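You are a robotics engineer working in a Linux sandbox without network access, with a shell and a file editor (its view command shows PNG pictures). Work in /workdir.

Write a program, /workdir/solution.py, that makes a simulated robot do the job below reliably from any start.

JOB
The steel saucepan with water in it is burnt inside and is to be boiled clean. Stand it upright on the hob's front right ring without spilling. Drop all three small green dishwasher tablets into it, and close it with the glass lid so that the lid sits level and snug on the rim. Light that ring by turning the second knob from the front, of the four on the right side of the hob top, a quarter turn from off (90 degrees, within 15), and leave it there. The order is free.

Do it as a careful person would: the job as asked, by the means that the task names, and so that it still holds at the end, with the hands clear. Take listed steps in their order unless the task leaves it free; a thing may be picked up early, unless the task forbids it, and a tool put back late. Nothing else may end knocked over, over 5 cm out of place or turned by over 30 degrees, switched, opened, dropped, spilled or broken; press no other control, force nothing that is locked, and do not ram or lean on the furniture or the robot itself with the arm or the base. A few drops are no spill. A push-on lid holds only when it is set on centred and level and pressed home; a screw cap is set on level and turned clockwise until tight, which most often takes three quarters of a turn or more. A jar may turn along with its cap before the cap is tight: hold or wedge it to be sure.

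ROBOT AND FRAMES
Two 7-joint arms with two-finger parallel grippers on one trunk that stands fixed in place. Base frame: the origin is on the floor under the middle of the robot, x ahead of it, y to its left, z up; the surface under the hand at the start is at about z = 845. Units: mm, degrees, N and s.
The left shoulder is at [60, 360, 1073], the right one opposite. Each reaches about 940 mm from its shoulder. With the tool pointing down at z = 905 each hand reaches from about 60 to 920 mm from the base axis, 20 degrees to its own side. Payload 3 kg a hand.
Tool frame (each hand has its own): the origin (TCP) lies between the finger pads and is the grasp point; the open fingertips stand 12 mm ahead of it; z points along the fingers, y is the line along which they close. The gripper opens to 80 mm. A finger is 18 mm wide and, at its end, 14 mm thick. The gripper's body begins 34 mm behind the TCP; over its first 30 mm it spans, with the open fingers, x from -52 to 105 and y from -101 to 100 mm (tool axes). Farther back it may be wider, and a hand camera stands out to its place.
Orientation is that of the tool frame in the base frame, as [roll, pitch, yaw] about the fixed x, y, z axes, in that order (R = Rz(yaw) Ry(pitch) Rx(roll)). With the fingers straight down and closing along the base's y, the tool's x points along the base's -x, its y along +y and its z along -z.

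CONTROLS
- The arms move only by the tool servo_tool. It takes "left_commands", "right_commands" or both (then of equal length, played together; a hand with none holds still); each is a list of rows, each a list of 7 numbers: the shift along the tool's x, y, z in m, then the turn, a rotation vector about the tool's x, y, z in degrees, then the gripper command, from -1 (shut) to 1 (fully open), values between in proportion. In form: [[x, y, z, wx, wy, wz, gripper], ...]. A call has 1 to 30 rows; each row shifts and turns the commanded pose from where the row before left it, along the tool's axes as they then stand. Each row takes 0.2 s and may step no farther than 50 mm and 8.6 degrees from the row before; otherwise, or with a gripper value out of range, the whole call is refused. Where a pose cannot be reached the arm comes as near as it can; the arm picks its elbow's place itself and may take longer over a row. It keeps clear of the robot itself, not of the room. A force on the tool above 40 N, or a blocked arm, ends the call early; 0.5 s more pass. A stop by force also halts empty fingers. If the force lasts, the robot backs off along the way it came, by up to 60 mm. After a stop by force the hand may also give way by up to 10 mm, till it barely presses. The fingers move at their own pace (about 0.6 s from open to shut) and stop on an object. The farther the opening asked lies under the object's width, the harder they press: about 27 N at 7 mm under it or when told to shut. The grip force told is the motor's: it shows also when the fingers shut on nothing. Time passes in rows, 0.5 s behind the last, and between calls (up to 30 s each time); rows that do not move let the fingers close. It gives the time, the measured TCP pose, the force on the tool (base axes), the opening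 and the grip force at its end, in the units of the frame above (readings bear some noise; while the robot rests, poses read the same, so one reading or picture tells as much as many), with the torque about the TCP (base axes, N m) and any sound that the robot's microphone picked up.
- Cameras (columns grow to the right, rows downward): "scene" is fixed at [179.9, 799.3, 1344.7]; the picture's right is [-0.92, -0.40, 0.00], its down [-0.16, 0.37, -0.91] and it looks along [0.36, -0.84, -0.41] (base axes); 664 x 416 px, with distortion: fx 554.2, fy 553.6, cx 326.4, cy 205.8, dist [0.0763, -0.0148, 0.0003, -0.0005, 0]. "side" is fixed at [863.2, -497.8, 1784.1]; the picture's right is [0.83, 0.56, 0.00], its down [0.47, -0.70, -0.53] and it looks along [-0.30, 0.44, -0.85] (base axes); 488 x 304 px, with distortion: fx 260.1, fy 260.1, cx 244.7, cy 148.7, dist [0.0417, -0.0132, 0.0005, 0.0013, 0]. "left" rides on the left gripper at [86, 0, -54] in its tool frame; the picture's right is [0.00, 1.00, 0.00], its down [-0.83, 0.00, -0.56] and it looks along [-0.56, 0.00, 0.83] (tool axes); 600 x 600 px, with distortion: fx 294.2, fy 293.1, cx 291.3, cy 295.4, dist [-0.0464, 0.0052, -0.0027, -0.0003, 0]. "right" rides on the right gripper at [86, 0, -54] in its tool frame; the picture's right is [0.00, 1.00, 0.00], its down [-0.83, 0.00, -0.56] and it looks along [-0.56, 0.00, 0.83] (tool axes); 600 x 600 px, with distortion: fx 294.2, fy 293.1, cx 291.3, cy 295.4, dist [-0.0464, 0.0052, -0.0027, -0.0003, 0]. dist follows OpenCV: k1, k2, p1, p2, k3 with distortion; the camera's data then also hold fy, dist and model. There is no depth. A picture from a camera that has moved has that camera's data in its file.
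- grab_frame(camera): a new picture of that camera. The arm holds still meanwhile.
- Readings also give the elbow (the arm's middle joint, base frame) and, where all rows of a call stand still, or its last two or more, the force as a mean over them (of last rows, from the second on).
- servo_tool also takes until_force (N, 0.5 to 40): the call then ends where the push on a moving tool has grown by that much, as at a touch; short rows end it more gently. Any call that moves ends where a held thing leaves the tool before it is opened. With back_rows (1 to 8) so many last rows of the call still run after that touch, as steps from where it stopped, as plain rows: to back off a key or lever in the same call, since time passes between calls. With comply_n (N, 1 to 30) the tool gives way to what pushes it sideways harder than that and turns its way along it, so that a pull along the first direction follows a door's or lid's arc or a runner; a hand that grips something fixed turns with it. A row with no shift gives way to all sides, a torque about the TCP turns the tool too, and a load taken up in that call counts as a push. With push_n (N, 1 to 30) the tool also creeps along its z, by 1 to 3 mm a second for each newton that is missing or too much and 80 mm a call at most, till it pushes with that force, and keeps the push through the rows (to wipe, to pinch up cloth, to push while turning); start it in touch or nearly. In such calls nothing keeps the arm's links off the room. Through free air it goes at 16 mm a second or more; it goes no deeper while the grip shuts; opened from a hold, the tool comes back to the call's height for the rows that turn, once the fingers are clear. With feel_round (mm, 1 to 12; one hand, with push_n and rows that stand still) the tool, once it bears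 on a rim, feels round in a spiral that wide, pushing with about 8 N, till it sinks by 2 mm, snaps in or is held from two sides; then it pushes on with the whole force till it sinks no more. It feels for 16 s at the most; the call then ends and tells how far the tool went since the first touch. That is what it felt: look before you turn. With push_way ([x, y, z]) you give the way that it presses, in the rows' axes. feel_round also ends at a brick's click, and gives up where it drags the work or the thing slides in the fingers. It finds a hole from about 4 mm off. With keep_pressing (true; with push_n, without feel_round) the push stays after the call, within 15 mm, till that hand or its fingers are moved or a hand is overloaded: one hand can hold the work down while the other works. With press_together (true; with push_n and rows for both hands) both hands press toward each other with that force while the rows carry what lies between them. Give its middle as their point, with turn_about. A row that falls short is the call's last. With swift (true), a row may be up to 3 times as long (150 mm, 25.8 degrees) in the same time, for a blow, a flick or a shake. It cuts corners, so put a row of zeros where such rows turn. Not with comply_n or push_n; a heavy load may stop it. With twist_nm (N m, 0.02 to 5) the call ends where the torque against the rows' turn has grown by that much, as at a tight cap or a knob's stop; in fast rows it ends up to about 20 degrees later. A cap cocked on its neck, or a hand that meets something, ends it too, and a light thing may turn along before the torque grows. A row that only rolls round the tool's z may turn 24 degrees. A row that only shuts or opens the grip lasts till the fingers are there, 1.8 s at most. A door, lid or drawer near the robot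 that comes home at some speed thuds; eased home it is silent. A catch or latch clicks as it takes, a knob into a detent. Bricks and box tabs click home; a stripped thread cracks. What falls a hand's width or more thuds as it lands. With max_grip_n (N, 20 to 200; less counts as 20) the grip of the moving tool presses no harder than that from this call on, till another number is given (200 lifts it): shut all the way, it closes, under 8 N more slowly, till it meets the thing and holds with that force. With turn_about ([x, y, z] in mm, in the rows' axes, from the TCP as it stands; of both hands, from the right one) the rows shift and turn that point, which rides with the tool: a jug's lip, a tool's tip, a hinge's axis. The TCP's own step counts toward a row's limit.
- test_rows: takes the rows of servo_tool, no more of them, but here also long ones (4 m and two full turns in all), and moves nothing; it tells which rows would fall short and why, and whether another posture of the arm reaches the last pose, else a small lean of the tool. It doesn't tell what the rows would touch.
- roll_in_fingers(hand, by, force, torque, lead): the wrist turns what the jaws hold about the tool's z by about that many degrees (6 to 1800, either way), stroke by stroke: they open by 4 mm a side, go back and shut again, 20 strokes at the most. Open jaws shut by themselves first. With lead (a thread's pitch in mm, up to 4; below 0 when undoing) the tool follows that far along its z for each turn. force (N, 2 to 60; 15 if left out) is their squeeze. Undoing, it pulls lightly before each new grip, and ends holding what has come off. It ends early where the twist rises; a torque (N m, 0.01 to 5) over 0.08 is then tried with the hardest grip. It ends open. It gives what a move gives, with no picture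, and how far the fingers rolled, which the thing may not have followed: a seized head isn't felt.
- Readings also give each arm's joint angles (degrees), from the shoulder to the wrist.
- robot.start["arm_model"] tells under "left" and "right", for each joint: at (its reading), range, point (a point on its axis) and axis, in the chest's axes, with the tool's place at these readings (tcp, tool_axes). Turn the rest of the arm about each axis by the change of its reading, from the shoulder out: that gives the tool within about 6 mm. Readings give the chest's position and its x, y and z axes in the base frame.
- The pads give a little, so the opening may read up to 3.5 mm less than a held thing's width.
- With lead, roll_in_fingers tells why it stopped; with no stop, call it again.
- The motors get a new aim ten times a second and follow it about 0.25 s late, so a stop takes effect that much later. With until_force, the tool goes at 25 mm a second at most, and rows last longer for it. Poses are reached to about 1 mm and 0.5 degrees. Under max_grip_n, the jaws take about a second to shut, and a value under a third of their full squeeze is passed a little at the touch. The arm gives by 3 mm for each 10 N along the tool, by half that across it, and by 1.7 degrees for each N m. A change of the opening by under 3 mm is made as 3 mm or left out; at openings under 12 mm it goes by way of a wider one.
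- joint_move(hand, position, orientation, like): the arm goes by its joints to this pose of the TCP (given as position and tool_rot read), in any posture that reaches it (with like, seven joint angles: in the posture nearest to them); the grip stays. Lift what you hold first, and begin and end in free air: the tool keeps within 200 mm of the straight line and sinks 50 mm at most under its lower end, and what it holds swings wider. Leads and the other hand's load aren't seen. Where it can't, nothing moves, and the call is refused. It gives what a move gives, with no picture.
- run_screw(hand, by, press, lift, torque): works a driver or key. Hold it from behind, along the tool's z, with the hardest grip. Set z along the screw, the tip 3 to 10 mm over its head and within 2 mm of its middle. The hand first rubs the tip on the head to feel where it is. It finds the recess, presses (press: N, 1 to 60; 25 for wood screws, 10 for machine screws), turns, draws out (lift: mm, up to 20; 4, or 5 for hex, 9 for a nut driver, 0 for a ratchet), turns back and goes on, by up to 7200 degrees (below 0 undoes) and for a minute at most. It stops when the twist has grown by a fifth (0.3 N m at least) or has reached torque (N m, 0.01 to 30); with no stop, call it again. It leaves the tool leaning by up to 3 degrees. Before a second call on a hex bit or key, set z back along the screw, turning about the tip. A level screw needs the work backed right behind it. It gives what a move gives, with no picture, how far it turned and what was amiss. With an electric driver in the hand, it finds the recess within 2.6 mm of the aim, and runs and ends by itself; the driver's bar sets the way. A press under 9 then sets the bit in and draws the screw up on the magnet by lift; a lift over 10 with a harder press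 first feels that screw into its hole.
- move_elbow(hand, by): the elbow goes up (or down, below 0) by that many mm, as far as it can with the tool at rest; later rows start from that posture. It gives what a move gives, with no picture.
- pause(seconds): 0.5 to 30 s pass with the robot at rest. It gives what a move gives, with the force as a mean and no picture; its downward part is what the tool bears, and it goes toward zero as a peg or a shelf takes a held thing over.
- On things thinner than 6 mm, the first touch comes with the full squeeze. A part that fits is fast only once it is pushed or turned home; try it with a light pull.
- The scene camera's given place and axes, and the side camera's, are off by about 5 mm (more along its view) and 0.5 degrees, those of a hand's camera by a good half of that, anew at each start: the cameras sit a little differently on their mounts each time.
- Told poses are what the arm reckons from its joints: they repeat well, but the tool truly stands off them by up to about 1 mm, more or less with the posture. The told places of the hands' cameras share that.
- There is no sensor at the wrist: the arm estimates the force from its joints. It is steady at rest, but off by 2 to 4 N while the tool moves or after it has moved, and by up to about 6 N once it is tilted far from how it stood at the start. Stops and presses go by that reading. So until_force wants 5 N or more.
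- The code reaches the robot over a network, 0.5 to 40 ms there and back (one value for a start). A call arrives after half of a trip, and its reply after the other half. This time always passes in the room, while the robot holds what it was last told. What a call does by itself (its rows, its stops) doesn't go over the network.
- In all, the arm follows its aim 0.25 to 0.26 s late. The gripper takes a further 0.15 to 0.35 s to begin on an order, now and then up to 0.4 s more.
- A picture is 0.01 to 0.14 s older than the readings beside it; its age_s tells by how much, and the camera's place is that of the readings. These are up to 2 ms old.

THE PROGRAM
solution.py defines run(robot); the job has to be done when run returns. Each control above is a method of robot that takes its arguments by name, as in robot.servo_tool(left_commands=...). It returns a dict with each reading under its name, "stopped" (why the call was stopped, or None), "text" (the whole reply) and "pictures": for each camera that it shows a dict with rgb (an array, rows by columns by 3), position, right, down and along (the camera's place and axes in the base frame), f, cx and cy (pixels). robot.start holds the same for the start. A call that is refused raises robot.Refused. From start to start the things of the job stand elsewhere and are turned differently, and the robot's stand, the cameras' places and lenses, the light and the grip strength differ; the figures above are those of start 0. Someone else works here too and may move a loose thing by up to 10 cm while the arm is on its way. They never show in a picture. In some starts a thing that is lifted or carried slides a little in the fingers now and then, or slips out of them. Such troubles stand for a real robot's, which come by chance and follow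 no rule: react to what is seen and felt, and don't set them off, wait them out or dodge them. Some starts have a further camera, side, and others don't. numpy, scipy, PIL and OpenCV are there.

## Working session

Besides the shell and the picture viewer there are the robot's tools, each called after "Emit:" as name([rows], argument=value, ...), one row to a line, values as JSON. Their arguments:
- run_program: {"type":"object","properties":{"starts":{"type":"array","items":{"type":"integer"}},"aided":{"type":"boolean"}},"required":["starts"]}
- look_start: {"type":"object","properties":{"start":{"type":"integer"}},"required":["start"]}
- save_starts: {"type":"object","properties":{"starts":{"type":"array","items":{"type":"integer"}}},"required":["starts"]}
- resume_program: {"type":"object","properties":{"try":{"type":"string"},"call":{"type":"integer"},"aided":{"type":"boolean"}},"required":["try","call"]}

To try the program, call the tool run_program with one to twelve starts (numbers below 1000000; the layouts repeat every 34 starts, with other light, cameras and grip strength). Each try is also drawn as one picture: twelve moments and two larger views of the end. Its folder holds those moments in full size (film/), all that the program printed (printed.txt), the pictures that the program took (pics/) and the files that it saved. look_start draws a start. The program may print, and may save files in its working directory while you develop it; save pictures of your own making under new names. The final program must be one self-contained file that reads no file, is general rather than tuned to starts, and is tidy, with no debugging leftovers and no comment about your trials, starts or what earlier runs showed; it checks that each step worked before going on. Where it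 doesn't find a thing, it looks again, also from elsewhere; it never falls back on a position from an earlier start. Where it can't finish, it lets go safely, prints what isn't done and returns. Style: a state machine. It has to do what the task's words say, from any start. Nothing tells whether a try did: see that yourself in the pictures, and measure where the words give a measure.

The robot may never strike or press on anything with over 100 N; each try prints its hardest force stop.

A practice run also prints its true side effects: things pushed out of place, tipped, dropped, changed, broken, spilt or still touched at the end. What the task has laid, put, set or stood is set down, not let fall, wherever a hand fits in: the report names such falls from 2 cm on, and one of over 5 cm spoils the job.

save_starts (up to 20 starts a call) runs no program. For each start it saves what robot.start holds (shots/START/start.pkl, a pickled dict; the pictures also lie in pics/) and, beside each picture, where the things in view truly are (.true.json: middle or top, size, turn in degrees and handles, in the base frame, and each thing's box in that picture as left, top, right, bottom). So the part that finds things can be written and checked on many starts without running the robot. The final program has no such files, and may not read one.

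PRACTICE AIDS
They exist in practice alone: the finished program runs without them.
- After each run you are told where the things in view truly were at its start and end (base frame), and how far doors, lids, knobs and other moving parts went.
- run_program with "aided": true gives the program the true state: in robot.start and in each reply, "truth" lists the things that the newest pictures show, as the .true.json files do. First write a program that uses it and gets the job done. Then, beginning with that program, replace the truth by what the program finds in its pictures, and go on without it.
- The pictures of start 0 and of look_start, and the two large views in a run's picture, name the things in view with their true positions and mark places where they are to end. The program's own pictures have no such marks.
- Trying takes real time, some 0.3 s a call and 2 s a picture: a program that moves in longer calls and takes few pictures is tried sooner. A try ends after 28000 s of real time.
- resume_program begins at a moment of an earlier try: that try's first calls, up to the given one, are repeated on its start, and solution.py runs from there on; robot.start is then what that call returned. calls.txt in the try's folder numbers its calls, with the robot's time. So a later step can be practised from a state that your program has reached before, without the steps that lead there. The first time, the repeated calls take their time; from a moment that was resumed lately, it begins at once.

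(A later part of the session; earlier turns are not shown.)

View /workdir/pics/m.png

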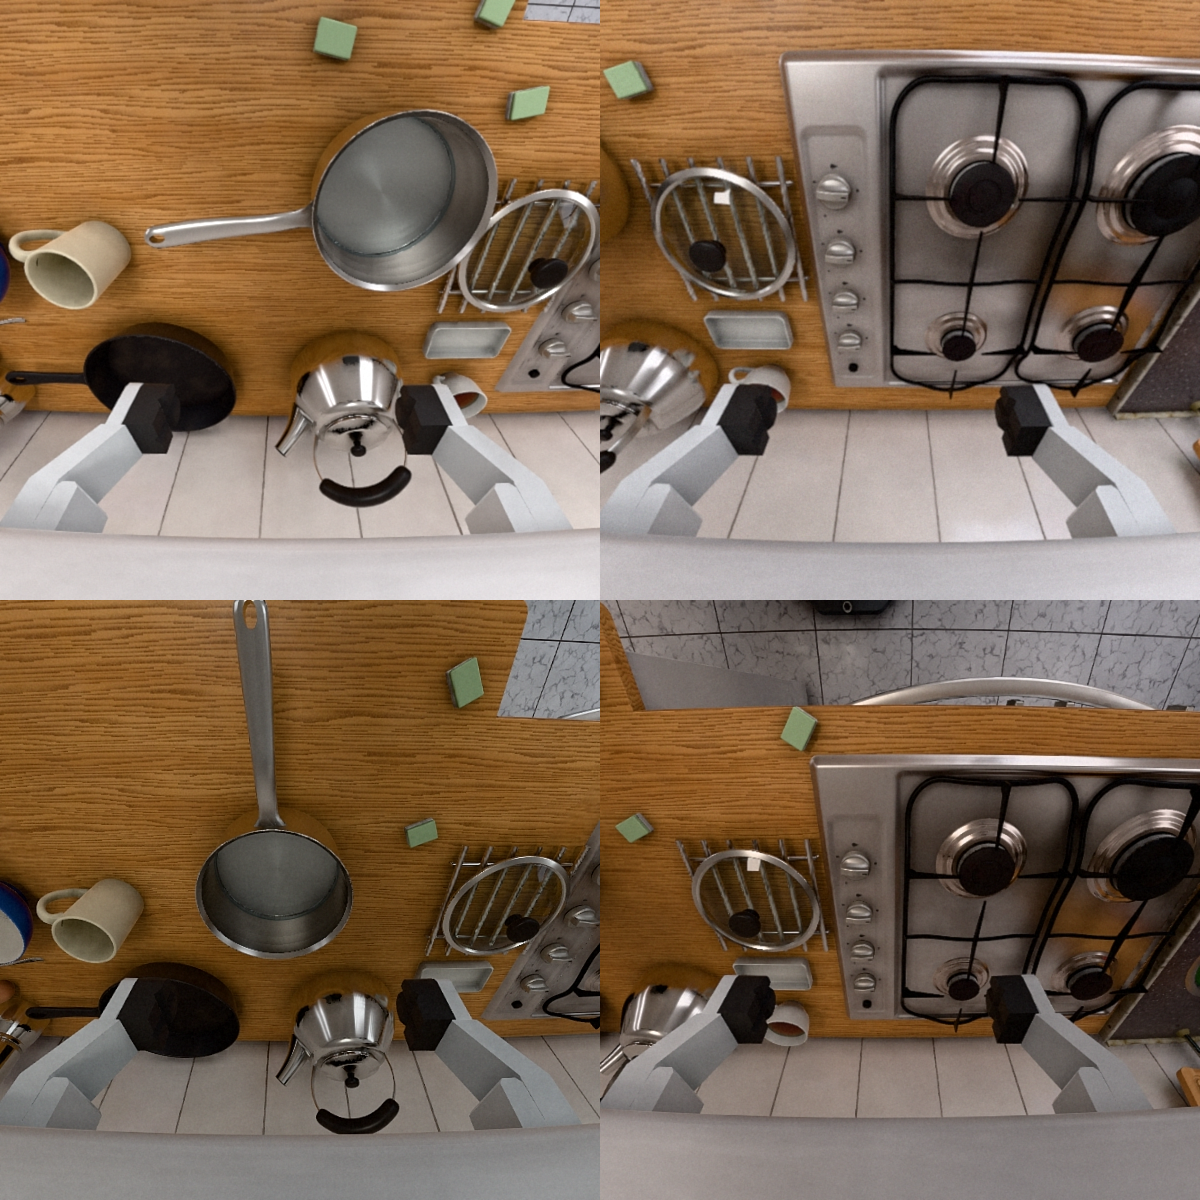

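```bash
mkdir -p /workdir/dev; cd /workdir/dev; cat > xlib.py <<'E'
import numpy as np, cv2, pickle
from scipy.spatial.transform import Rotation as Rot
np.set_printoptions(precision=1, suppress=True, linewidth=200)
def rpy(v): return Rot.from_euler('xyz', v, degrees=True).as_matrix()
def rz(a): return Rot.from_euler('z', a, degrees=True).as_matrix()
def ry(a): return Rot.from_euler('y', a, degrees=True).as_matrix()
def rx(a): return Rot.from_euler('x', a, degrees=True).as_matrix()
DOWN=np.diag([-1.,1,-1])
def down(yaw=0,pitch=0): return rz(yaw)@ry(-pitch)@DOWN   # pitch>0: fingers lean away from the robot
class X:
    def __init__(s,robot):
        s.r=robot; s.last=robot.start; s.g={'left':1.,'right':1.}; s.n=0
    def pose(s,h): return np.array(s.last[h+'_position'],float), rpy(s.last[h+'_tool_rot'])
    def rows(s,p0,R0,p1,R1,g,step=40,rstep=8):
        rv=Rot.from_matrix(R0.T@R1).as_rotvec(degrees=True)
        n=int(max(1,np.ceil(np.linalg.norm(p1-p0)/step),np.ceil(np.linalg.norm(rv)/rstep)))
        out=[];R=R0
        for i in range(n):
            out.append(list(R.T@(p1-p0)/n/1000)+list(rv/n)+[g]); R=R@Rot.from_rotvec(rv/n,degrees=True).as_matrix()
        return [[float(v) for v in r] for r in out]
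    def show(s,h,tag=''):
        L=s.last
        print(tag,h,'t',L['time'],'p',L[h+'_position'],'r',L[h+'_tool_rot'],'F',L[h+'_contact_force'],'T',L[h+'_ft_torque'],'gap',L[h+'_finger_gap'],'ff',L[h+'_finger_force'],'stop',L['stopped'])
    def send(s,h,rows,tag='',**k):
        for i in range(0,len(rows),30):
            s.last=s.r.servo_tool(**{h+'_commands':rows[i:i+30]},**k)
            if s.last['stopped']: break
        s.show(h,tag); return s.last
    def move(s,h,p,R=None,g=None,step=40,rstep=8,tag='',**k):
        p0,R0=s.pose(h)
        if g is not None: s.g[h]=g
        return s.send(h,s.rows(p0,R0,np.array(p,float),R0 if R is None else R,s.g[h],step,rstep),tag,**k)
    def rel(s,h,d,**k): return s.move(h,s.pose(h)[0]+np.array(d,float),**k)
    def grip(s,h,g,n=1,**k):
        s.g[h]=g; return s.send(h,[[0,0,0,0,0,0,g]]*n,'grip',**k)
    def pic(s,c):
        s.last=s.r.grab_frame(camera=c); return s.last['pictures'][c]
    def pause(s,h,t=1):
        s.last=s.r.pause(seconds=t); s.show(h,'pause')
def thing(st,n): return [t for t in st['truth'] if t['name']==n]
E
cat > e1.py <<'E'
def run(robot):
    x=X(robot); st=robot.start
    print(st['truth'] if len(str(st['truth']))<300 else type(st['truth']))
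    c=np.array([645.,-272.]); a=np.radians(-162); u=np.array([np.cos(a),np.sin(a)])
    r=x.move('right',[c[0]+30,c[1],1080],down(0)); print(r['text']); print(r.keys(), r['pictures'].keys())
    x.pic('right')
    x.move('right',[c[0]-130,c[1],1020],down(0,20)); x.pic('right')
    x.move('right',[c[0]-80,c[1]+130,1020],down(-70,15)); x.pic('right')
    x.move('right',[c[0]-120,c[1]-50,1080],down(18))
    x.move('left',[724,124,980],down(0)); x.pic('left')
    x.move('left',[724,124,920],down(0)); x.pic('left')
    x.move('left',[700,-21,1000],down(0)); x.pic('left')
    x.move('left',[590,-21,960],down(0,25)); x.pic('left')
    x.move('left',[643,297,1050],down(0)); x.pic('left')
    # handle grasp from above
    g=c+u*125
    x.move('right',[g[0],g[1],990],down(18),g=0.3); x.pic('right')
    x.move('right',[g[0],g[1],922],down(18),step=10,until_force=8); x.pic('right')
    x.grip('right',-1); x.pause('right')
    for i in range(5):
        x.rel('right',[0,0,8],step=4); x.pause('right',0.5)
    x.pic('right'); x.pic('scene')
    x.rel('right',[0,0,-40],step=4)
    x.grip('right',1)
    x.rel('right',[0,0,100])
E
cat xlib.py e1.py > ../solution.py
```

```text
(no output)
```

Emit:
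run_program(starts=[0], aided=true)

```text
start 0: the program crashed; ended at 2 s after 2 calls; force stops 0; side effects: none; picture: runs/003_start0/film.png
truly, at the start (base frame, mm): saucepan middle [566.0, -298.0, 894.0], turned -162.0 degrees; front right ring top [643.0, 297.0, 893.0], turned -90.0 degrees; dishwasher tablet middle [526.0, 8.0, 852.0], turned 148.0 degrees; dishwasher tablet middle [484.0, 164.0, 852.0], turned -61.0 degrees; dishwasher tablet middle [478.0, -75.0, 852.0], turned -178.0 degrees; saucepan lid middle [700.0, -21.0, 894.0], turned -90.0 degrees; front right hob knob middle [724.0, 124.0, 864.0], turned to 0.0 degrees (shut 0.0, open 160.0); hood visor middle [823.0, 369.0, 1523.0], slid to 0.0 (shut 0.0, open 140.0); medium burner cap middle [643.0, 297.0, 878.0], turned -90.0 degrees; front left hob knob middle [643.0, 124.0, 864.0], turned to 0.0 degrees (shut 0.0, open 160.0); steel trivet middle [701.0, -21.0, 855.0], turned -90.0 degrees; pan support middle [762.0, 298.0, 871.0], turned -90.0 degrees
truly, at the end (base frame, mm): saucepan middle [566.0, -298.0, 894.0], turned -162.0 degrees; front right ring top [643.0, 297.0, 893.0], turned -90.0 degrees; dishwasher tablet middle [526.0, 8.0, 852.0], turned 148.0 degrees; dishwasher tablet middle [484.0, 164.0, 852.0], turned -61.0 degrees; dishwasher tablet middle [478.0, -75.0, 852.0], turned -178.0 degrees; saucepan lid middle [700.0, -21.0, 894.0], turned -90.0 degrees; front right hob knob middle [724.0, 124.0, 864.0], turned to 0.0 degrees (shut 0.0, open 160.0); kettle lid middle [954.0, -234.0, 982.0], turned 110.0 degrees; stove kettle middle [960.0, -250.0, 957.0], turned 110.0 degrees; steel trivet middle [701.0, -21.0, 855.0], turned -90.0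 degrees; top drawer middle [608.0, -410.0, 737.0], slid to 0.0 (shut 0.0, open 475.0); tablet tub middle [865.0, -40.0, 855.0], turned -90.0 degrees; mug middle [690.0, -610.0, 892.0], turned -120.0 degrees; hood visor middle [823.0, 369.0, 1523.0], slid to 0.0 (shut 0.0, open 140.0); medium burner cap middle [643.0, 297.0, 878.0], turned -90.0 degrees; front left hob knob middle [643.0, 124.0, 864.0], turned to 0.0 degrees (shut 0.0, open 160.0)
truly, parts that move: front right hob knob turns from 0 (shut) to 160 (open) degrees: 0 at the start, 0 to 0 on the way, 0 at the end; hood visor slides from 0 (shut) to 140 (open) mm: 0 at the start, 0 to 0 on the way, 0 at the end; front left hob knob turns from 0 (shut) to 160 (open) degrees: 0 at the start, 0 to 0 on the way, 0 at the end; top drawer slides from 0 (shut) to 475 (open) mm: 0 at the start, 0 to 0 on the way, 0 at the end
<class 'list'>
 right t 1.7 p [675.3, -272.2, 1080.0] r [-180.0, -0.1, -180.0] F [-1.5, -0.5, -0.8] T [0.01, -0.17, 0.02] gap 80.0 ff 0.1 stop None
time: 1.7
left_position: [561.7, 263.7, 1258.8]
left_tool_rot: [-180.0, 0.1, 180.0]
left_contact_force: [-0.5, -0.7, 0.7]
left_ft_torque: [-0.08, -0.06, -0.11]
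left_finger_gap: 80.0
left_finger_force: 0.1
left_joint angles: [5.1, -8.3, 5.3, 100.5, 0.7, 87.8, 10.3]
left_elbow: [95.0, 349.0, 1398.1]
right_position: [675.3, -272.2, 1080.0]
right_tool_rot: [-180.0, -0.1, -180.0]
right_contact_force: [-1.5, -0.5, -0.8]
right_ft_torque: [0.01, -0.17, 0.02]
right_finger_gap: 80.0
right_finger_force: 0.1
right_joint angles: [4.7, 12.6, 3.7, 100.8, -0.8, 66.8, 8.7]
right_elbow: [208.2, -341.9, 1364.0]
right joints allow a turn about the tool's z of: [110.0, -220.0]
chest position: [-0.2, 0.1, 1073.1]
chest axes: [[1.0, 0.0, 0.0003], [0.0, 1.0, -0.0001], [-0.0003, 0.0001, 1.0]]
dict_keys(['stopped', 'text', 'time', 'left_position', 'left_tool_rot', 'left_contact_force', 'left_ft_torque', 'left_finger_gap', 'left_finger_force', 'left_joint angles', 'left_elbow', 'right_position', 'right_tool_rot', 'right_contact_force', 'right_ft_torque', 'right_finger_gap', 'right_finger_force', 'right_joint angles', 'right_elbow', "right joints allow a turn about the tool's z of", 'chest position', 'chest axes', 'truth', 'pictures']) dict_keys([])
Traceback (most recent call last):
  File "solution.py", line 47, in run
    x.move('right',[c[0]-130,c[1],1020],down(0,20)); x.pic('right')
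    ~~~~~~^^^^^^^^^^^^^^^^^^^^^^^^^^^^^^^^^^^^^^^^^
  File "solution.py", line 30, in move
    p0,R0=s.pose(h)
          ~~~~~~^^^
  File "solution.py", line 13, in pose
    def pose(s,h): return np.array(s.last[h+'_position'],float), rpy(s.last[h+'_tool_rot'])
                                   ~~~~~~^^^^^^^^^^^^^^^
KeyError: 'right_position'
```

```bash
cd /workdir/dev; python3 - <<'E'
s=open('xlib.py').read()
s=s.replace("s.last=s.r.grab_frame(camera=c); return s.last['pictures'][c]","s.lp=s.r.grab_frame(camera=c); return s.lp['pictures'][c]")
open('xlib.py','w').write(s)
s=open('e1.py').read()
s=s.replace("; print(r['text']); print(r.keys(), r['pictures'].keys())\n    x.pic('right')","\n    x.pic('right'); print(x.lp['text'], x.lp.keys())")
open('e1.py','w').write(s)
E
cat xlib.py e1.py > ../solution.py
```

```text
(no output)
```

Emit:
run_program(starts=[0], aided=true)

```text
start 0: the program ran to its end; ended at 42 s after 38 calls; force stops 0; side effects: none; picture: runs/004_start0/film.png
truly, at the start (base frame, mm): saucepan middle [566.0, -298.0, 894.0], turned -162.0 degrees; front right ring top [643.0, 297.0, 893.0], turned -90.0 degrees; dishwasher tablet middle [526.0, 8.0, 852.0], turned 148.0 degrees; dishwasher tablet middle [484.0, 164.0, 852.0], turned -61.0 degrees; dishwasher tablet middle [478.0, -75.0, 852.0], turned -178.0 degrees; saucepan lid middle [700.0, -21.0, 894.0], turned -90.0 degrees; front right hob knob middle [724.0, 124.0, 864.0], turned to 0.0 degrees (shut 0.0, open 160.0); hood visor middle [823.0, 369.0, 1523.0], slid to 0.0 (shut 0.0, open 140.0); medium burner cap middle [643.0, 297.0, 878.0], turned -90.0 degrees; front left hob knob middle [643.0, 124.0, 864.0], turned to 0.0 degrees (shut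 0.0, open 160.0); steel trivet middle [701.0, -21.0, 855.0], turned -90.0 degrees; pan support middle [762.0, 298.0, 871.0], turned -90.0 degrees
truly, at the end (base frame, mm): saucepan middle [566.0, -298.0, 894.0], turned -162.0 degrees; front right ring top [643.0, 297.0, 893.0], turned -90.0 degrees; dishwasher tablet middle [526.0, 8.0, 852.0], turned 148.0 degrees; dishwasher tablet middle [484.0, 164.0, 852.0], turned -61.0 degrees; dishwasher tablet middle [478.0, -75.0, 852.0], turned -178.0 degrees; saucepan lid middle [700.0, -21.0, 894.0], turned -90.0 degrees; front right hob knob middle [724.0, 124.0, 864.0], turned to 0.0 degrees (shut 0.0, open 160.0); medium burner cap middle [643.0, 297.0, 878.0], turned -90.0 degrees; pan support middle [762.0, 298.0, 871.0], turned -90.0 degrees; front left hob knob middle [643.0, 124.0, 864.0], turned to 0.0 degrees (shut 0.0, open 160.0); large burner cap middle [641.0, 527.0, 878.0], turned -90.0 degrees; small burner cap middle [884.0, 301.0, 878.0], turned -90.0 degrees; back left hob knob middle [804.0, 124.0, 864.0], turned to 0.0 degrees (shut 0.0, open 160.0); top drawer middle [608.0, -410.0, 737.0], slid to 0.0 (shut 0.0, open 475.0); pan support middle [762.0, 525.0, 871.0], turned -90.0 degrees; back right hob knob middle [884.0, 124.0, 864.0], turned to 0.0 degrees (shut 0.0, open 160.0)
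truly, parts that move: front right hob knob turns from 0 (shut) to 160 (open) degrees: 0 at the start, 0 to 0 on the way, 0 at the end; hood visor slides from 0 (shut) to 140 (open) mm: 0 at the start, 0 to 0 on the way, 0 at the end; front left hob knob turns from 0 (shut) to 160 (open) degrees: 0 at the start, 0 to 0 on the way, 0 at the end; top drawer slides from 0 (shut) to 475 (open) mm: 0 at the start, 0 to 0 on the way, 0 at the end; second drawer slides from 0 (shut) to 475 (open) mm: 0 at the start, 0 to 0 on the way, 0 at the end; back left hob knob turns from 0 (shut) to 160 (open) degrees: 0 at the start, 0 to 0 on the way, 0 at the end; back right hob knob turns from 0 (shut) to 160 (open) degrees: 0 at the start, 0 to 0 on the way, 0 at the end; ignition button slides from 0 (shut) to 3 (open) mm: -0 at the start, -0 to -0 on the way, -0 at the end
9.9] F [1.2, 0.3, -0.5] T [-0.22, 0.02, 0.1] gap 80.0 ff 0.0 stop None
 left t 18.5 p [644.1, 297.5, 1049.8] r [-179.5, -0.2, 179.7] F [0.5, -0.3, -0.3] T [0.02, -0.03, -0.01] gap 80.0 ff 0.1 stop None
 right t 19.7 p [525.6, -310.9, 990.1] r [180.0, 0.0, -161.9] F [0.2, -0.8, -0.5] T [-0.03, -0.03, -0.1] gap 52.0 ff 0.1 stop None
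 right t 22.9 p [526.7, -310.9, 922.4] r [180.0, 0.0, -161.9] F [-0.6, 0.2, -0.4] T [-0.06, -0.16, -0.01] gap 52.0 ff 0.0 stop None
grip right t 24.6 p [526.5, -310.9, 922.4] r [-180.0, 0.1, -162.0] F [-1.3, -0.5, -0.4] T [-0.15, -0.19, -0.14] gap 19.6 ff 26.8 stop None
pause right t 26.1 p [526.5, -310.9, 922.4] r [-180.0, 0.1, -162.0] F [-1.3, -0.3, -0.4] T [0.17, -0.16, 0.1] gap 19.6 ff 27.1 stop None
 right t 27.0 p [526.5, -310.8, 928.2] r [-180.0, -0.1, -161.9] F [1.1, 1.7, -5.4] T [-0.03, -0.09, -0.06] gap 19.6 ff 27.2 stop None
pause right t 28.0 p [526.6, -310.8, 928.7] r [-180.0, -0.1, -161.9] F [1.5, 1.4, -6.0] T [-0.14, 0.12, -0.14] gap 19.6 ff 26.7 stop None
 right t 28.9 p [527.1, -310.9, 936.5] r [-180.0, -0.1, -161.9] F [2.2, 0.5, -7.4] T [-0.07, 0.21, -0.15] gap 19.6 ff 27.0 stop None
pause right t 30.0 p [527.1, -310.9, 936.7] r [-180.0, -0.1, -161.9] F [1.9, 0.6, -7.1] T [-0.08, 0.14, -0.12] gap 19.6 ff 26.9 stop None
 right t 30.9 p [527.0, -310.8, 944.5] r [-180.0, -0.1, -161.9] F [0.9, -0.3, -6.5] T [-0.14, 0.11, -0.04] gap 19.6 ff 26.9 stop None
pause right t 31.9 p [527.0, -310.8, 944.5] r [-180.0, -0.1, -161.9] F [0.8, -0.4, -6.5] T [-0.12, 0.13, -0.05] gap 19.6 ff 27.4 stop None
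 right t 32.8 p [526.6, -311.2, 952.8] r [-180.0, -0.1, -161.9] F [-0.2, 0.7, -6.6] T [-0.18, -0.07, -0.02] gap 19.6 ff 26.9 stop None
pause right t 33.8 p [526.6, -311.2, 952.9] r [-180.0, -0.1, -161.9] F [-0.9, 0.6, -6.3] T [-0.16, -0.08, 0.0] gap 19.6 ff 26.8 stop None
 right t 34.7 p [527.0, -311.0, 960.4] r [-180.0, -0.1, -161.9] F [1.0, 1.2, -7.2] T [-0.23, 0.11, -0.18] gap 19.6 ff 27.0 stop None
pause right t 35.7 p [526.9, -311.0, 960.3] r [-180.0, 0.0, -161.9] F [0.7, 1.2, -7.0] T [-0.24, 0.08, -0.17] gap 19.6 ff 26.6 stop None
 right t 38.3 p [526.6, -311.3, 922.6] r [179.9, 0.2, -162.0] F [-1.6, -0.1, 1.9] T [-0.08, 0.16, -0.01] gap 19.6 ff 26.9 stop None
grip right t 39.8 p [526.9, -310.8, 921.8] r [179.9, -0.1, -162.0] F [-0.9, 0.1, -0.8] T [0.0, -0.14, -0.14] gap 80.0 ff 0.1 stop None
 right t 41.7 p [526.9, -310.3, 1020.9] r [179.9, -0.1, -162.0] F [0.2, -0.2, -0.4] T [-0.03, 0.03, -0.03] gap 80.0 ff 0.0 stop None
```

```bash
cd /workdir; ls runs/004_start0 runs/004_start0/pics; head -8 runs/004_start0/printed.txt; cat > dev/mont.py <<'E'
import sys
from PIL import Image
def mont(files,cols,out='/workdir/pics/m.png',scale=1.0,crop=None):
    ims=[Image.open(f).convert('RGB') if isinstance(f,str) else Image.fromarray(f) for f in files]
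    if crop: ims=[i.crop(crop) for i in ims]
    ims=[i.resize((int(i.width*scale),int(i.height*scale)),Image.LANCZOS) for i in ims]
    w=max(i.width for i in ims);h=max(i.height for i in ims)
    W=Image.new('RGB',(w*cols,h*((len(ims)+cols-1)//cols)))
    for k,i in enumerate(ims): W.paste(i,((k%cols)*w,(k//cols)*h))
    W.save(out)
if __name__=='__main__':
    mont(sys.argv[3:],int(sys.argv[1]),scale=float(sys.argv[2]))
E
python3 dev/mont.py 3 0.9 $(ls runs/004_start0/pics/*.png | grep -v '/000_' | head -9)
```

```text
runs/004_start0:
calls.txt
film
film.png
pics
printed.txt
solution.py

runs/004_start0/pics:
000_left.json
000_left.png
000_right.json
000_right.png
000_scene.json
000_scene.png
000_side.json
000_side.png
002_right.json
002_right.png
004_right.json
004_right.png
007_right.json
007_right.png
011_left.json
011_left.png
013_left.json
013_left.png
015_left.json
015_left.png
017_left.json
017_left.png
020_left.json
020_left.png
022_right.json
022_right.png
024_right.json
024_right.png
040_right.json
040_right.png
041_scene.json
041_scene.png
<class 'list'>
 right t 1.6 p [675.6, -272.1, 1080.1] r [180.0, -0.2, -180.0] F [-0.6, -0.3, -1.0] T [0.0, -0.04, -0.02] gap 80.0 ff 0.0 stop None
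taken dict_keys(['stopped', 'text', 'taken', 'truth', 'pictures'])
 right t 4.0 p [515.0, -271.5, 1019.2] r [179.9, 20.1, 179.7] F [-0.7, 1.8, -0.5] T [-0.28, -0.19, -0.2] gap 80.0 ff 0.0 stop None
 right t 7.1 p [564.1, -142.8, 1020.3] r [-180.0, 15.1, 110.1] F [0.0, 0.2, -1.7] T [-0.12, -0.07, -0.08] gap 80.0 ff 0.1 stop None
 right t 10.0 p [525.5, -321.7, 1080.2] r [179.9, 0.1, -161.7] F [1.3, 2.5, -0.3] T [-0.38, 0.14, -0.09] gap 80.0 ff 0.1 stop None
 left t 12.3 p [723.6, 123.5, 981.2] r [179.9, -0.1, 180.0] F [0.8, 0.6, 1.6] T [-0.13, 0.01, -0.13] gap 80.0 ff 0.1 stop None
 left t 13.3 p [724.8, 124.9, 919.3] r [-180.0, 0.0, 180.0] F [0.8, 0.4, 0.9] T [-0.01, 0.05, -0.01] gap 80.0 ff 0.2 stop None
```

View /workdir/pics/m.png

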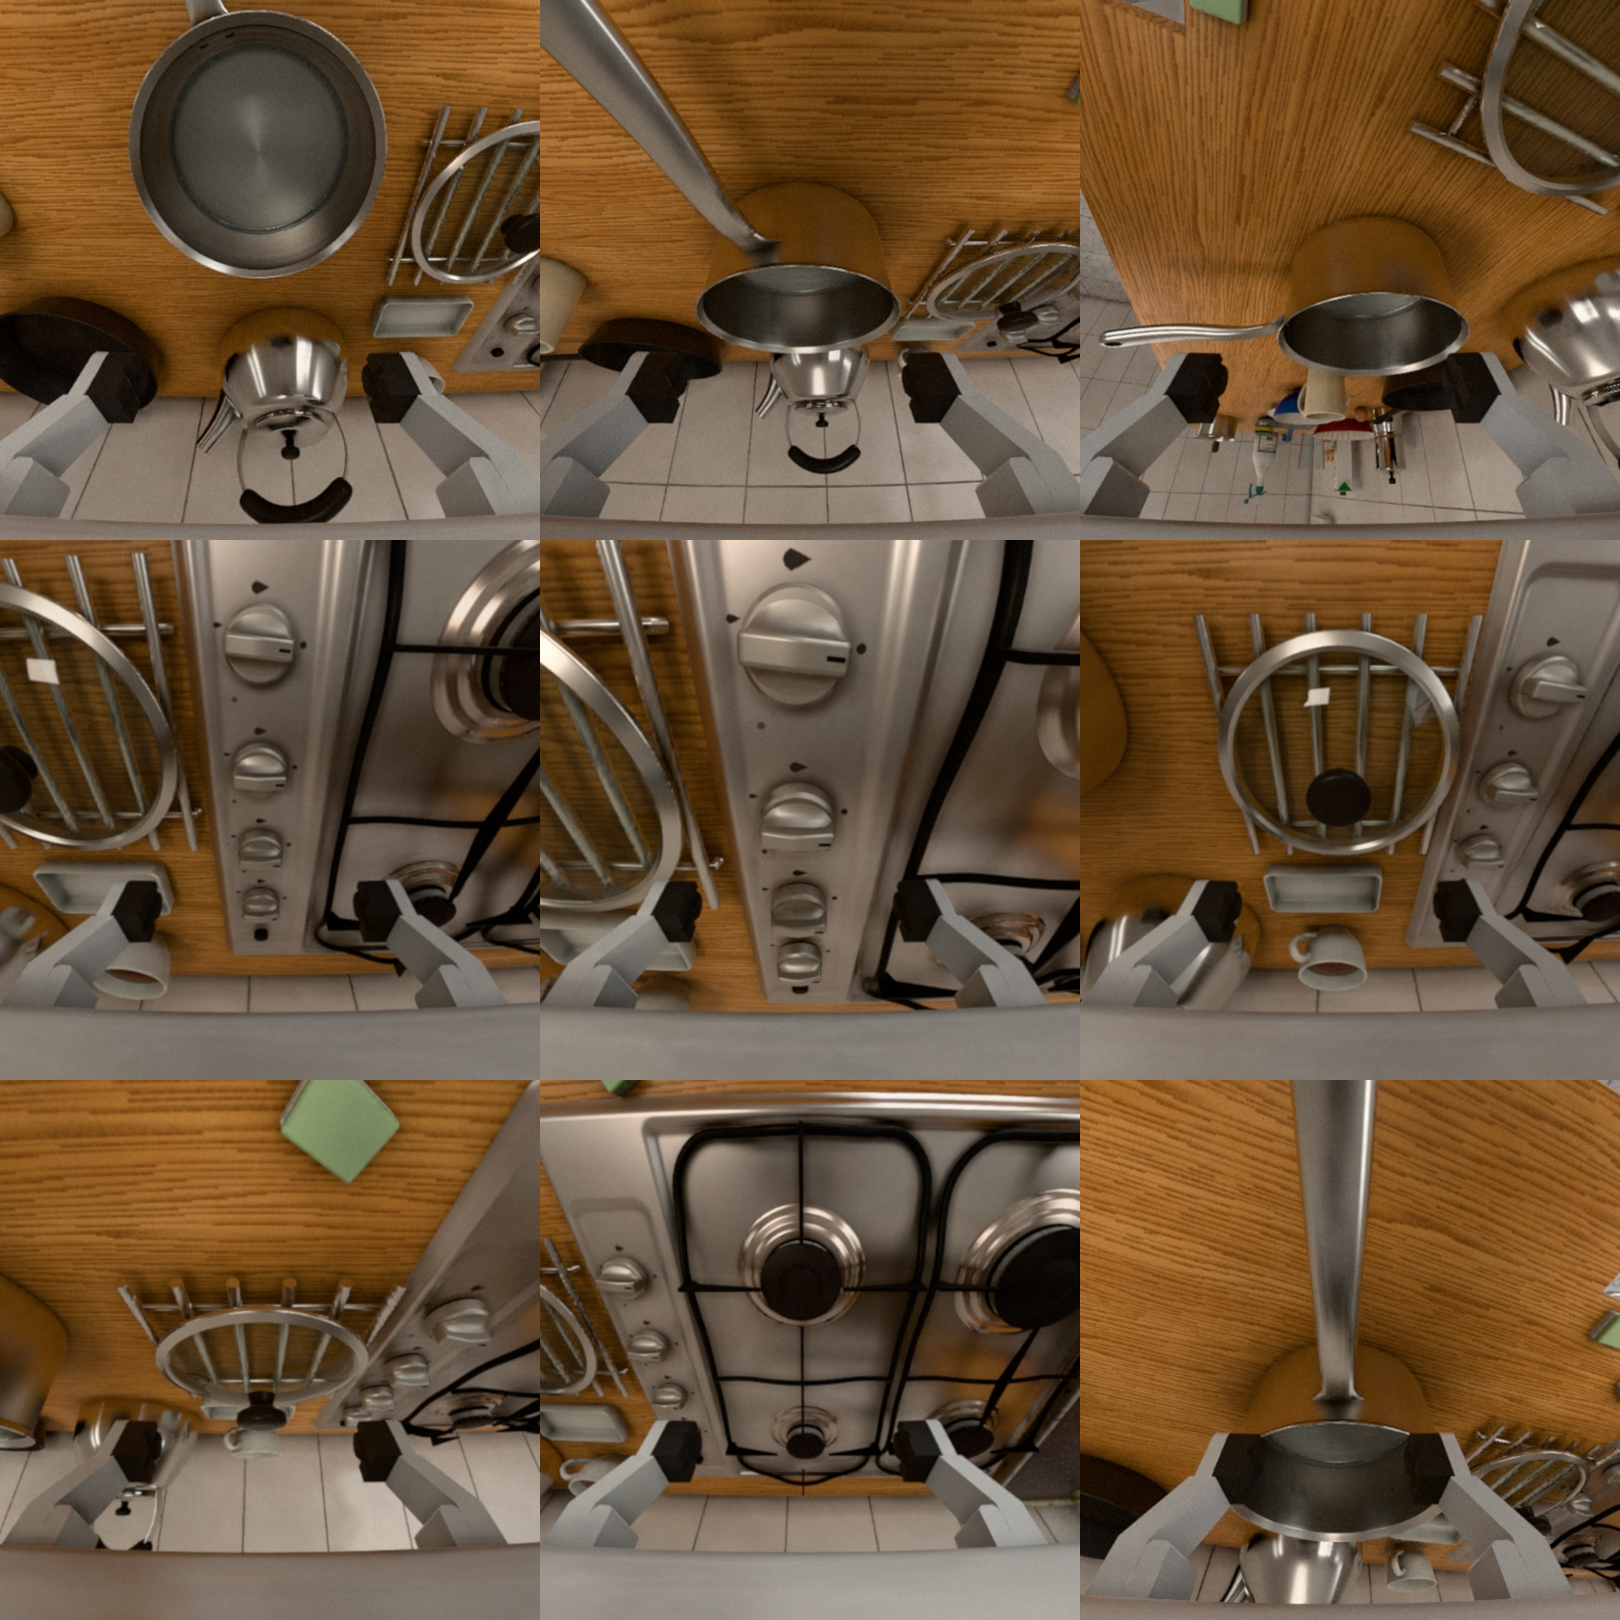

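```bash
cd /workdir; python3 dev/mont.py 3 0.8 runs/004_start0/pics/024_right.png runs/004_start0/pics/040_right.png runs/004_start0/pics/041_scene.png; cat runs/004_start0/pics/040_right.json; head -5 runs/004_start0/calls.txt | cut -c1-300; ls runs/004_start0/film
```

```text
{"position": [445.2, -336.9, 1013.3], "right": [-0.3113, 0.9503, -0.0003], "down": [0.786, 0.2575, 0.5621], "along": [0.5342, 0.1748, -0.8271], "f": 294.2, "cx": 291.3, "cy": 295.4, "fy": 293.1, "dist": [-0.0464, 0.0052, -0.0027, -0.0003, 0], "model": "radial", "age_s": 0.029}1 1.6 s servo_tool
2 1.6 s grab_frame
3 4.0 s servo_tool
4 4.0 s grab_frame
5 7.1 s servo_tool
00_0s.png
01_7s.png
02_12s.png
03_12s.png
04_19s.png
05_25s.png
06_30s.png
07_36s.png
08_36s.png
09_36s.png
10_42s.png
11_42s.png
```

View /workdir/pics/m.png

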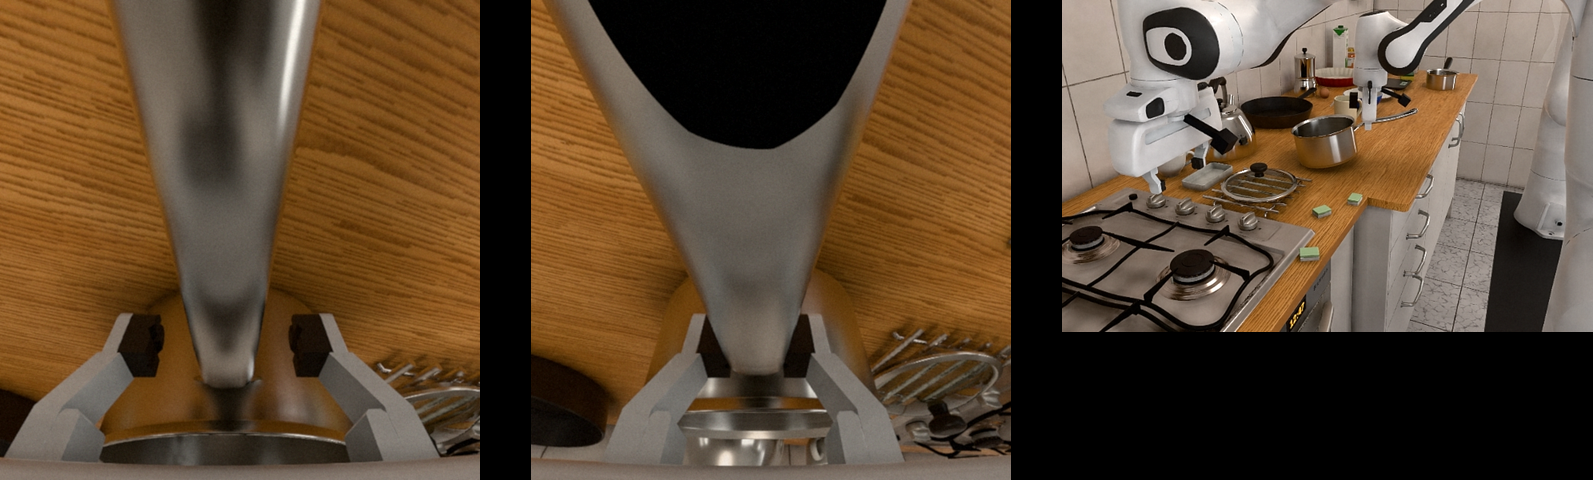

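```bash
cd /workdir/dev; cat > vis0.py <<'E'
import json,numpy as np,cv2
from PIL import Image
def load(f):
    f=f[:-4] if f.endswith('.png') else f
    p=json.load(open(f+'.json'))
    p={k:(np.array(v,float) if isinstance(v,list) else v) for k,v in p.items()}
    p['rgb']=np.array(Image.open(f+'.png').convert('RGB')); return p
def proj(p,X):
    X=np.asarray(X,float); d=X-p['position']
    z=d@p['along']; x=d@p['right']/z; y=d@p['down']/z
    k1,k2,p1,p2,k3=p['dist']; r=x*x+y*y; s=1+k1*r+k2*r*r
    return np.stack([p['cx']+p['f']*(x*s+2*p1*x*y+p2*(r+2*x*x)),p['cy']+p['fy']*(y*s+p1*(r+2*y*y)+2*p2*x*y)],-1)
def ray(p,uv):
    K=np.array([[p['f'],0,p['cx']],[0,p['fy'],p['cy']],[0,0,1]])
    n=cv2.undistortPoints(np.asarray(uv,float).reshape(-1,1,2),K,p['dist']).reshape(-1,2)
    return n[:,:1]*p['right']+n[:,1:]*p['down']+p['along']
def back(p,uv,z):
    d=ray(p,uv); return p['position']+d*((z-p['position'][2])/d[:,2])[:,None]
def circ(c,r,z,n=90):
    a=np.linspace(0,2*np.pi,n,endpoint=False); return np.c_[c[0]+r*np.cos(a),c[1]+r*np.sin(a),np.full(n,z)]
def over(p,sets,crop=None,s=3):
    im=cv2.resize(p['rgb'],None,fx=s,fy=s,interpolation=cv2.INTER_CUBIC)
    for X,col in sets:
        for u in proj(p,X): cv2.circle(im,(int(round((u[0]+.5)*s-.5)),int(round((u[1]+.5)*s-.5))),1,col,-1)
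    if crop: im=im[crop[1]*s:crop[3]*s,crop[0]*s:crop[2]*s]
    return im
E
cat > t.py <<'E'
from vis0 import *; from mont import mont
d='../runs/004_start0/pics/'
S=[(circ((645,-272),89,935),(255,0,0)),(circ((645,-272),82,935),(0,255,0)),(circ((645,-272),82,845),(0,0,255))]
L=[(circ((700,-21),90,873),(255,0,0)),(circ((700,-21),20,923),(0,255,0))]
mont([over(load(d+'002_right'),S,(130,0,450,320),2),over(load(d+'007_right'),S,(0,200,450,440),2),over(load(d+'015_left'),L,(130,80,450,370),2),over(load(d+'017_left'),L,(150,210,450,420),3)],2)
E
python3 t.py
```

```text
(no output)
```

View /workdir/pics/m.png

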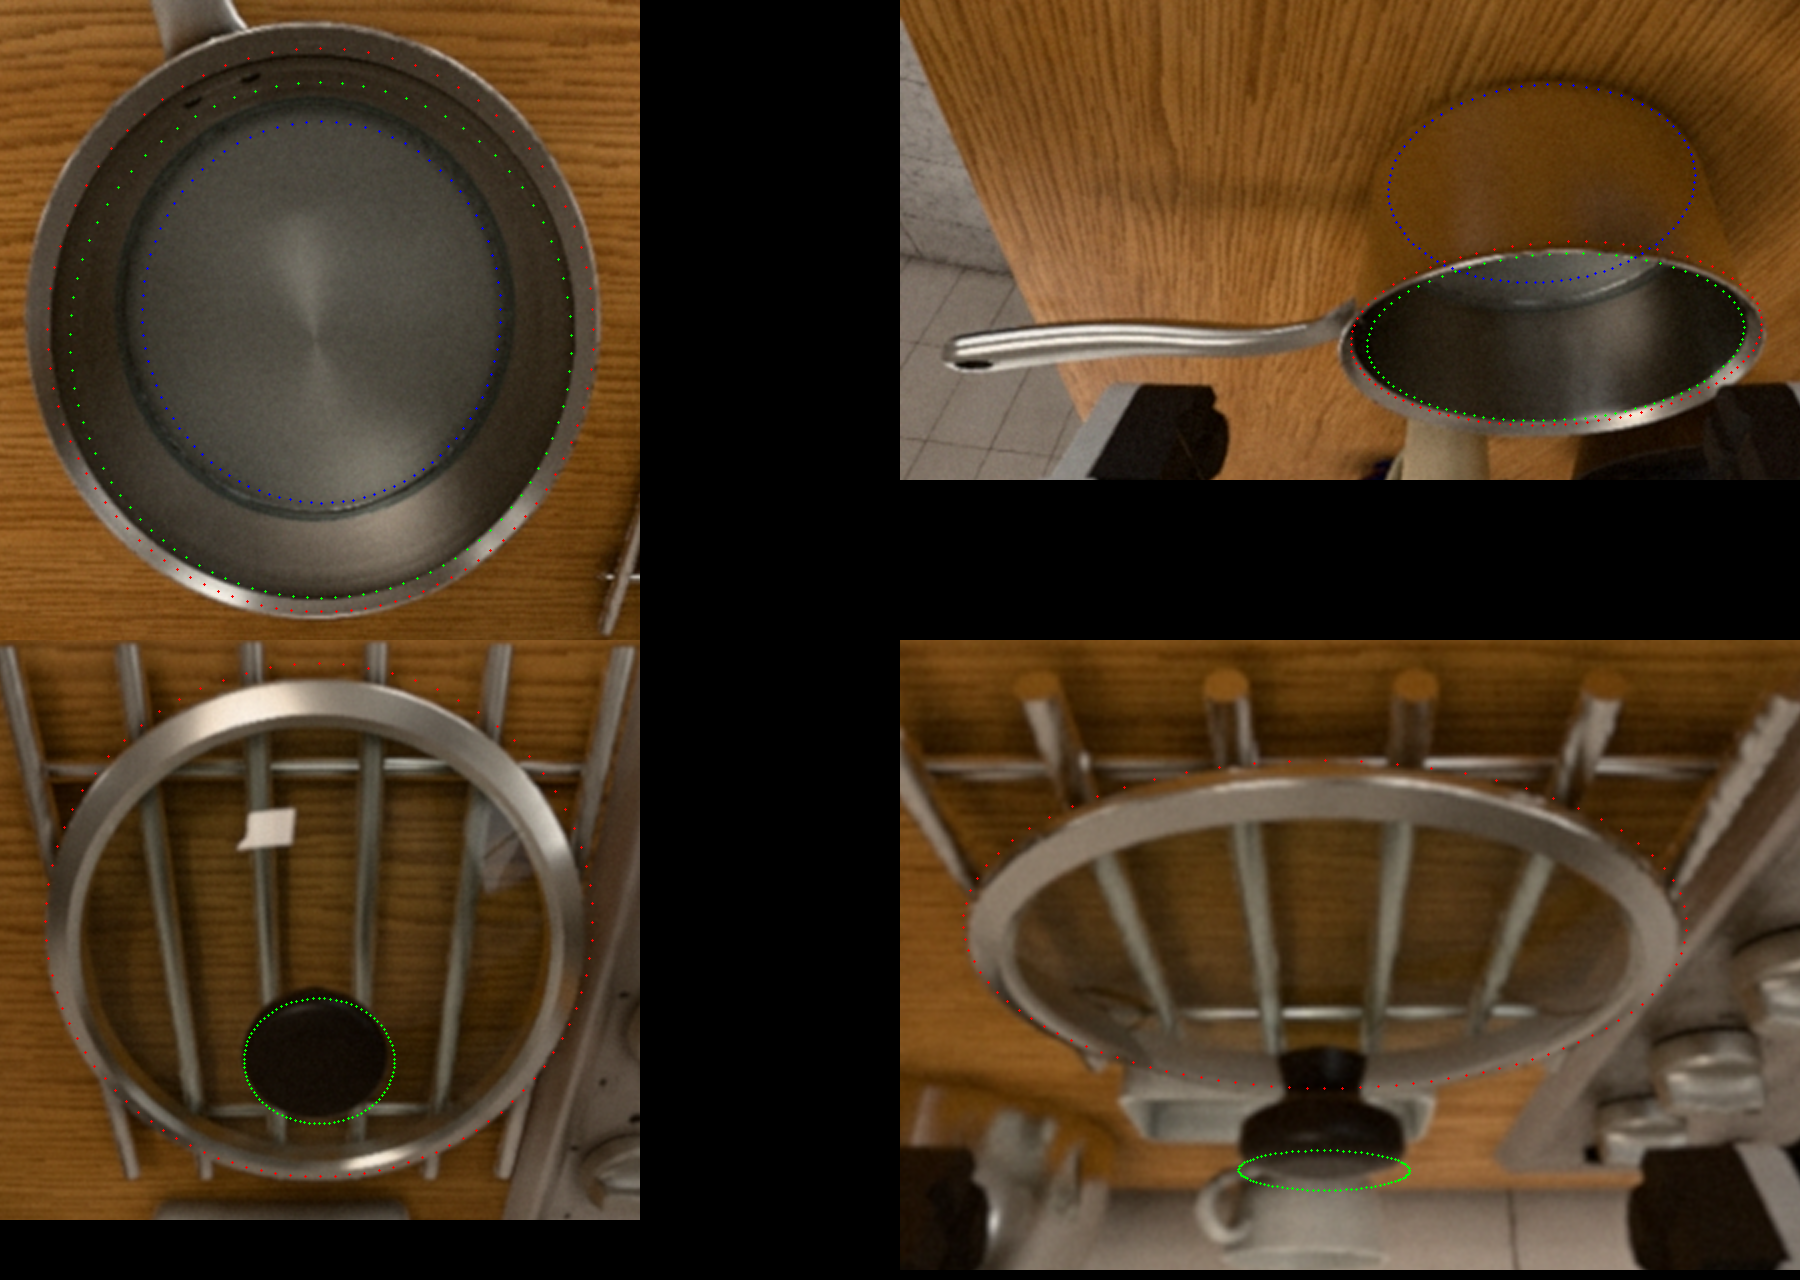

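```bash
cd /workdir/dev; cat >> xlib.py <<'E'
def tr(x,c,n):
    x.pic(c); print('   TRUTH',[(t['centre'],t.get('yaw'),t.get('tilt'),t.get('foot_top_z'),t.get('now')) for t in x.lp['truth'] if t['name']==n])
E
cat > e2.py <<'E'
def run(robot):
    x=X(robot); st=robot.start
    c=np.array([645.,-272.])
    for zz in (913,928):
        x.move('right',[c[0],c[1]-82,990],down(0),g=0)
        x.move('right',[c[0],c[1]-82,zz],down(0),step=10,until_force=8); x.pic('right')
        x.grip('right',-1); x.pause('right')
        for i in range(4):
            x.rel('right',[0,0,8],step=4)
        tr(x,'right','saucepan'); x.pause('right',3); tr(x,'scene','saucepan')
        x.rel('right',[0,0,-30],step=4,until_force=20)
        x.grip('right',0)
        x.rel('right',[0,0,80])
    x.move('left',[724,124,920],down(-90),g=-0.2)
    x.move('left',[724,124,872],down(-90),step=10,until_force=8); x.pic('left')
    x.grip('left',-1)
    for i in range(6):
        x.send('left',[[0,0,0,0,0,-5,-1]]*3,twist_nm=0.8); print(x.last['text'].split('\n')[-1]) 
    tr(x,'scene','front right hob knob')
    x.grip('left',-0.2)
    x.rel('left',[0,0,80]); tr(x,'left','front right hob knob')
E
cat xlib.py e2.py > ../solution.py
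```

```text
(no output)
```

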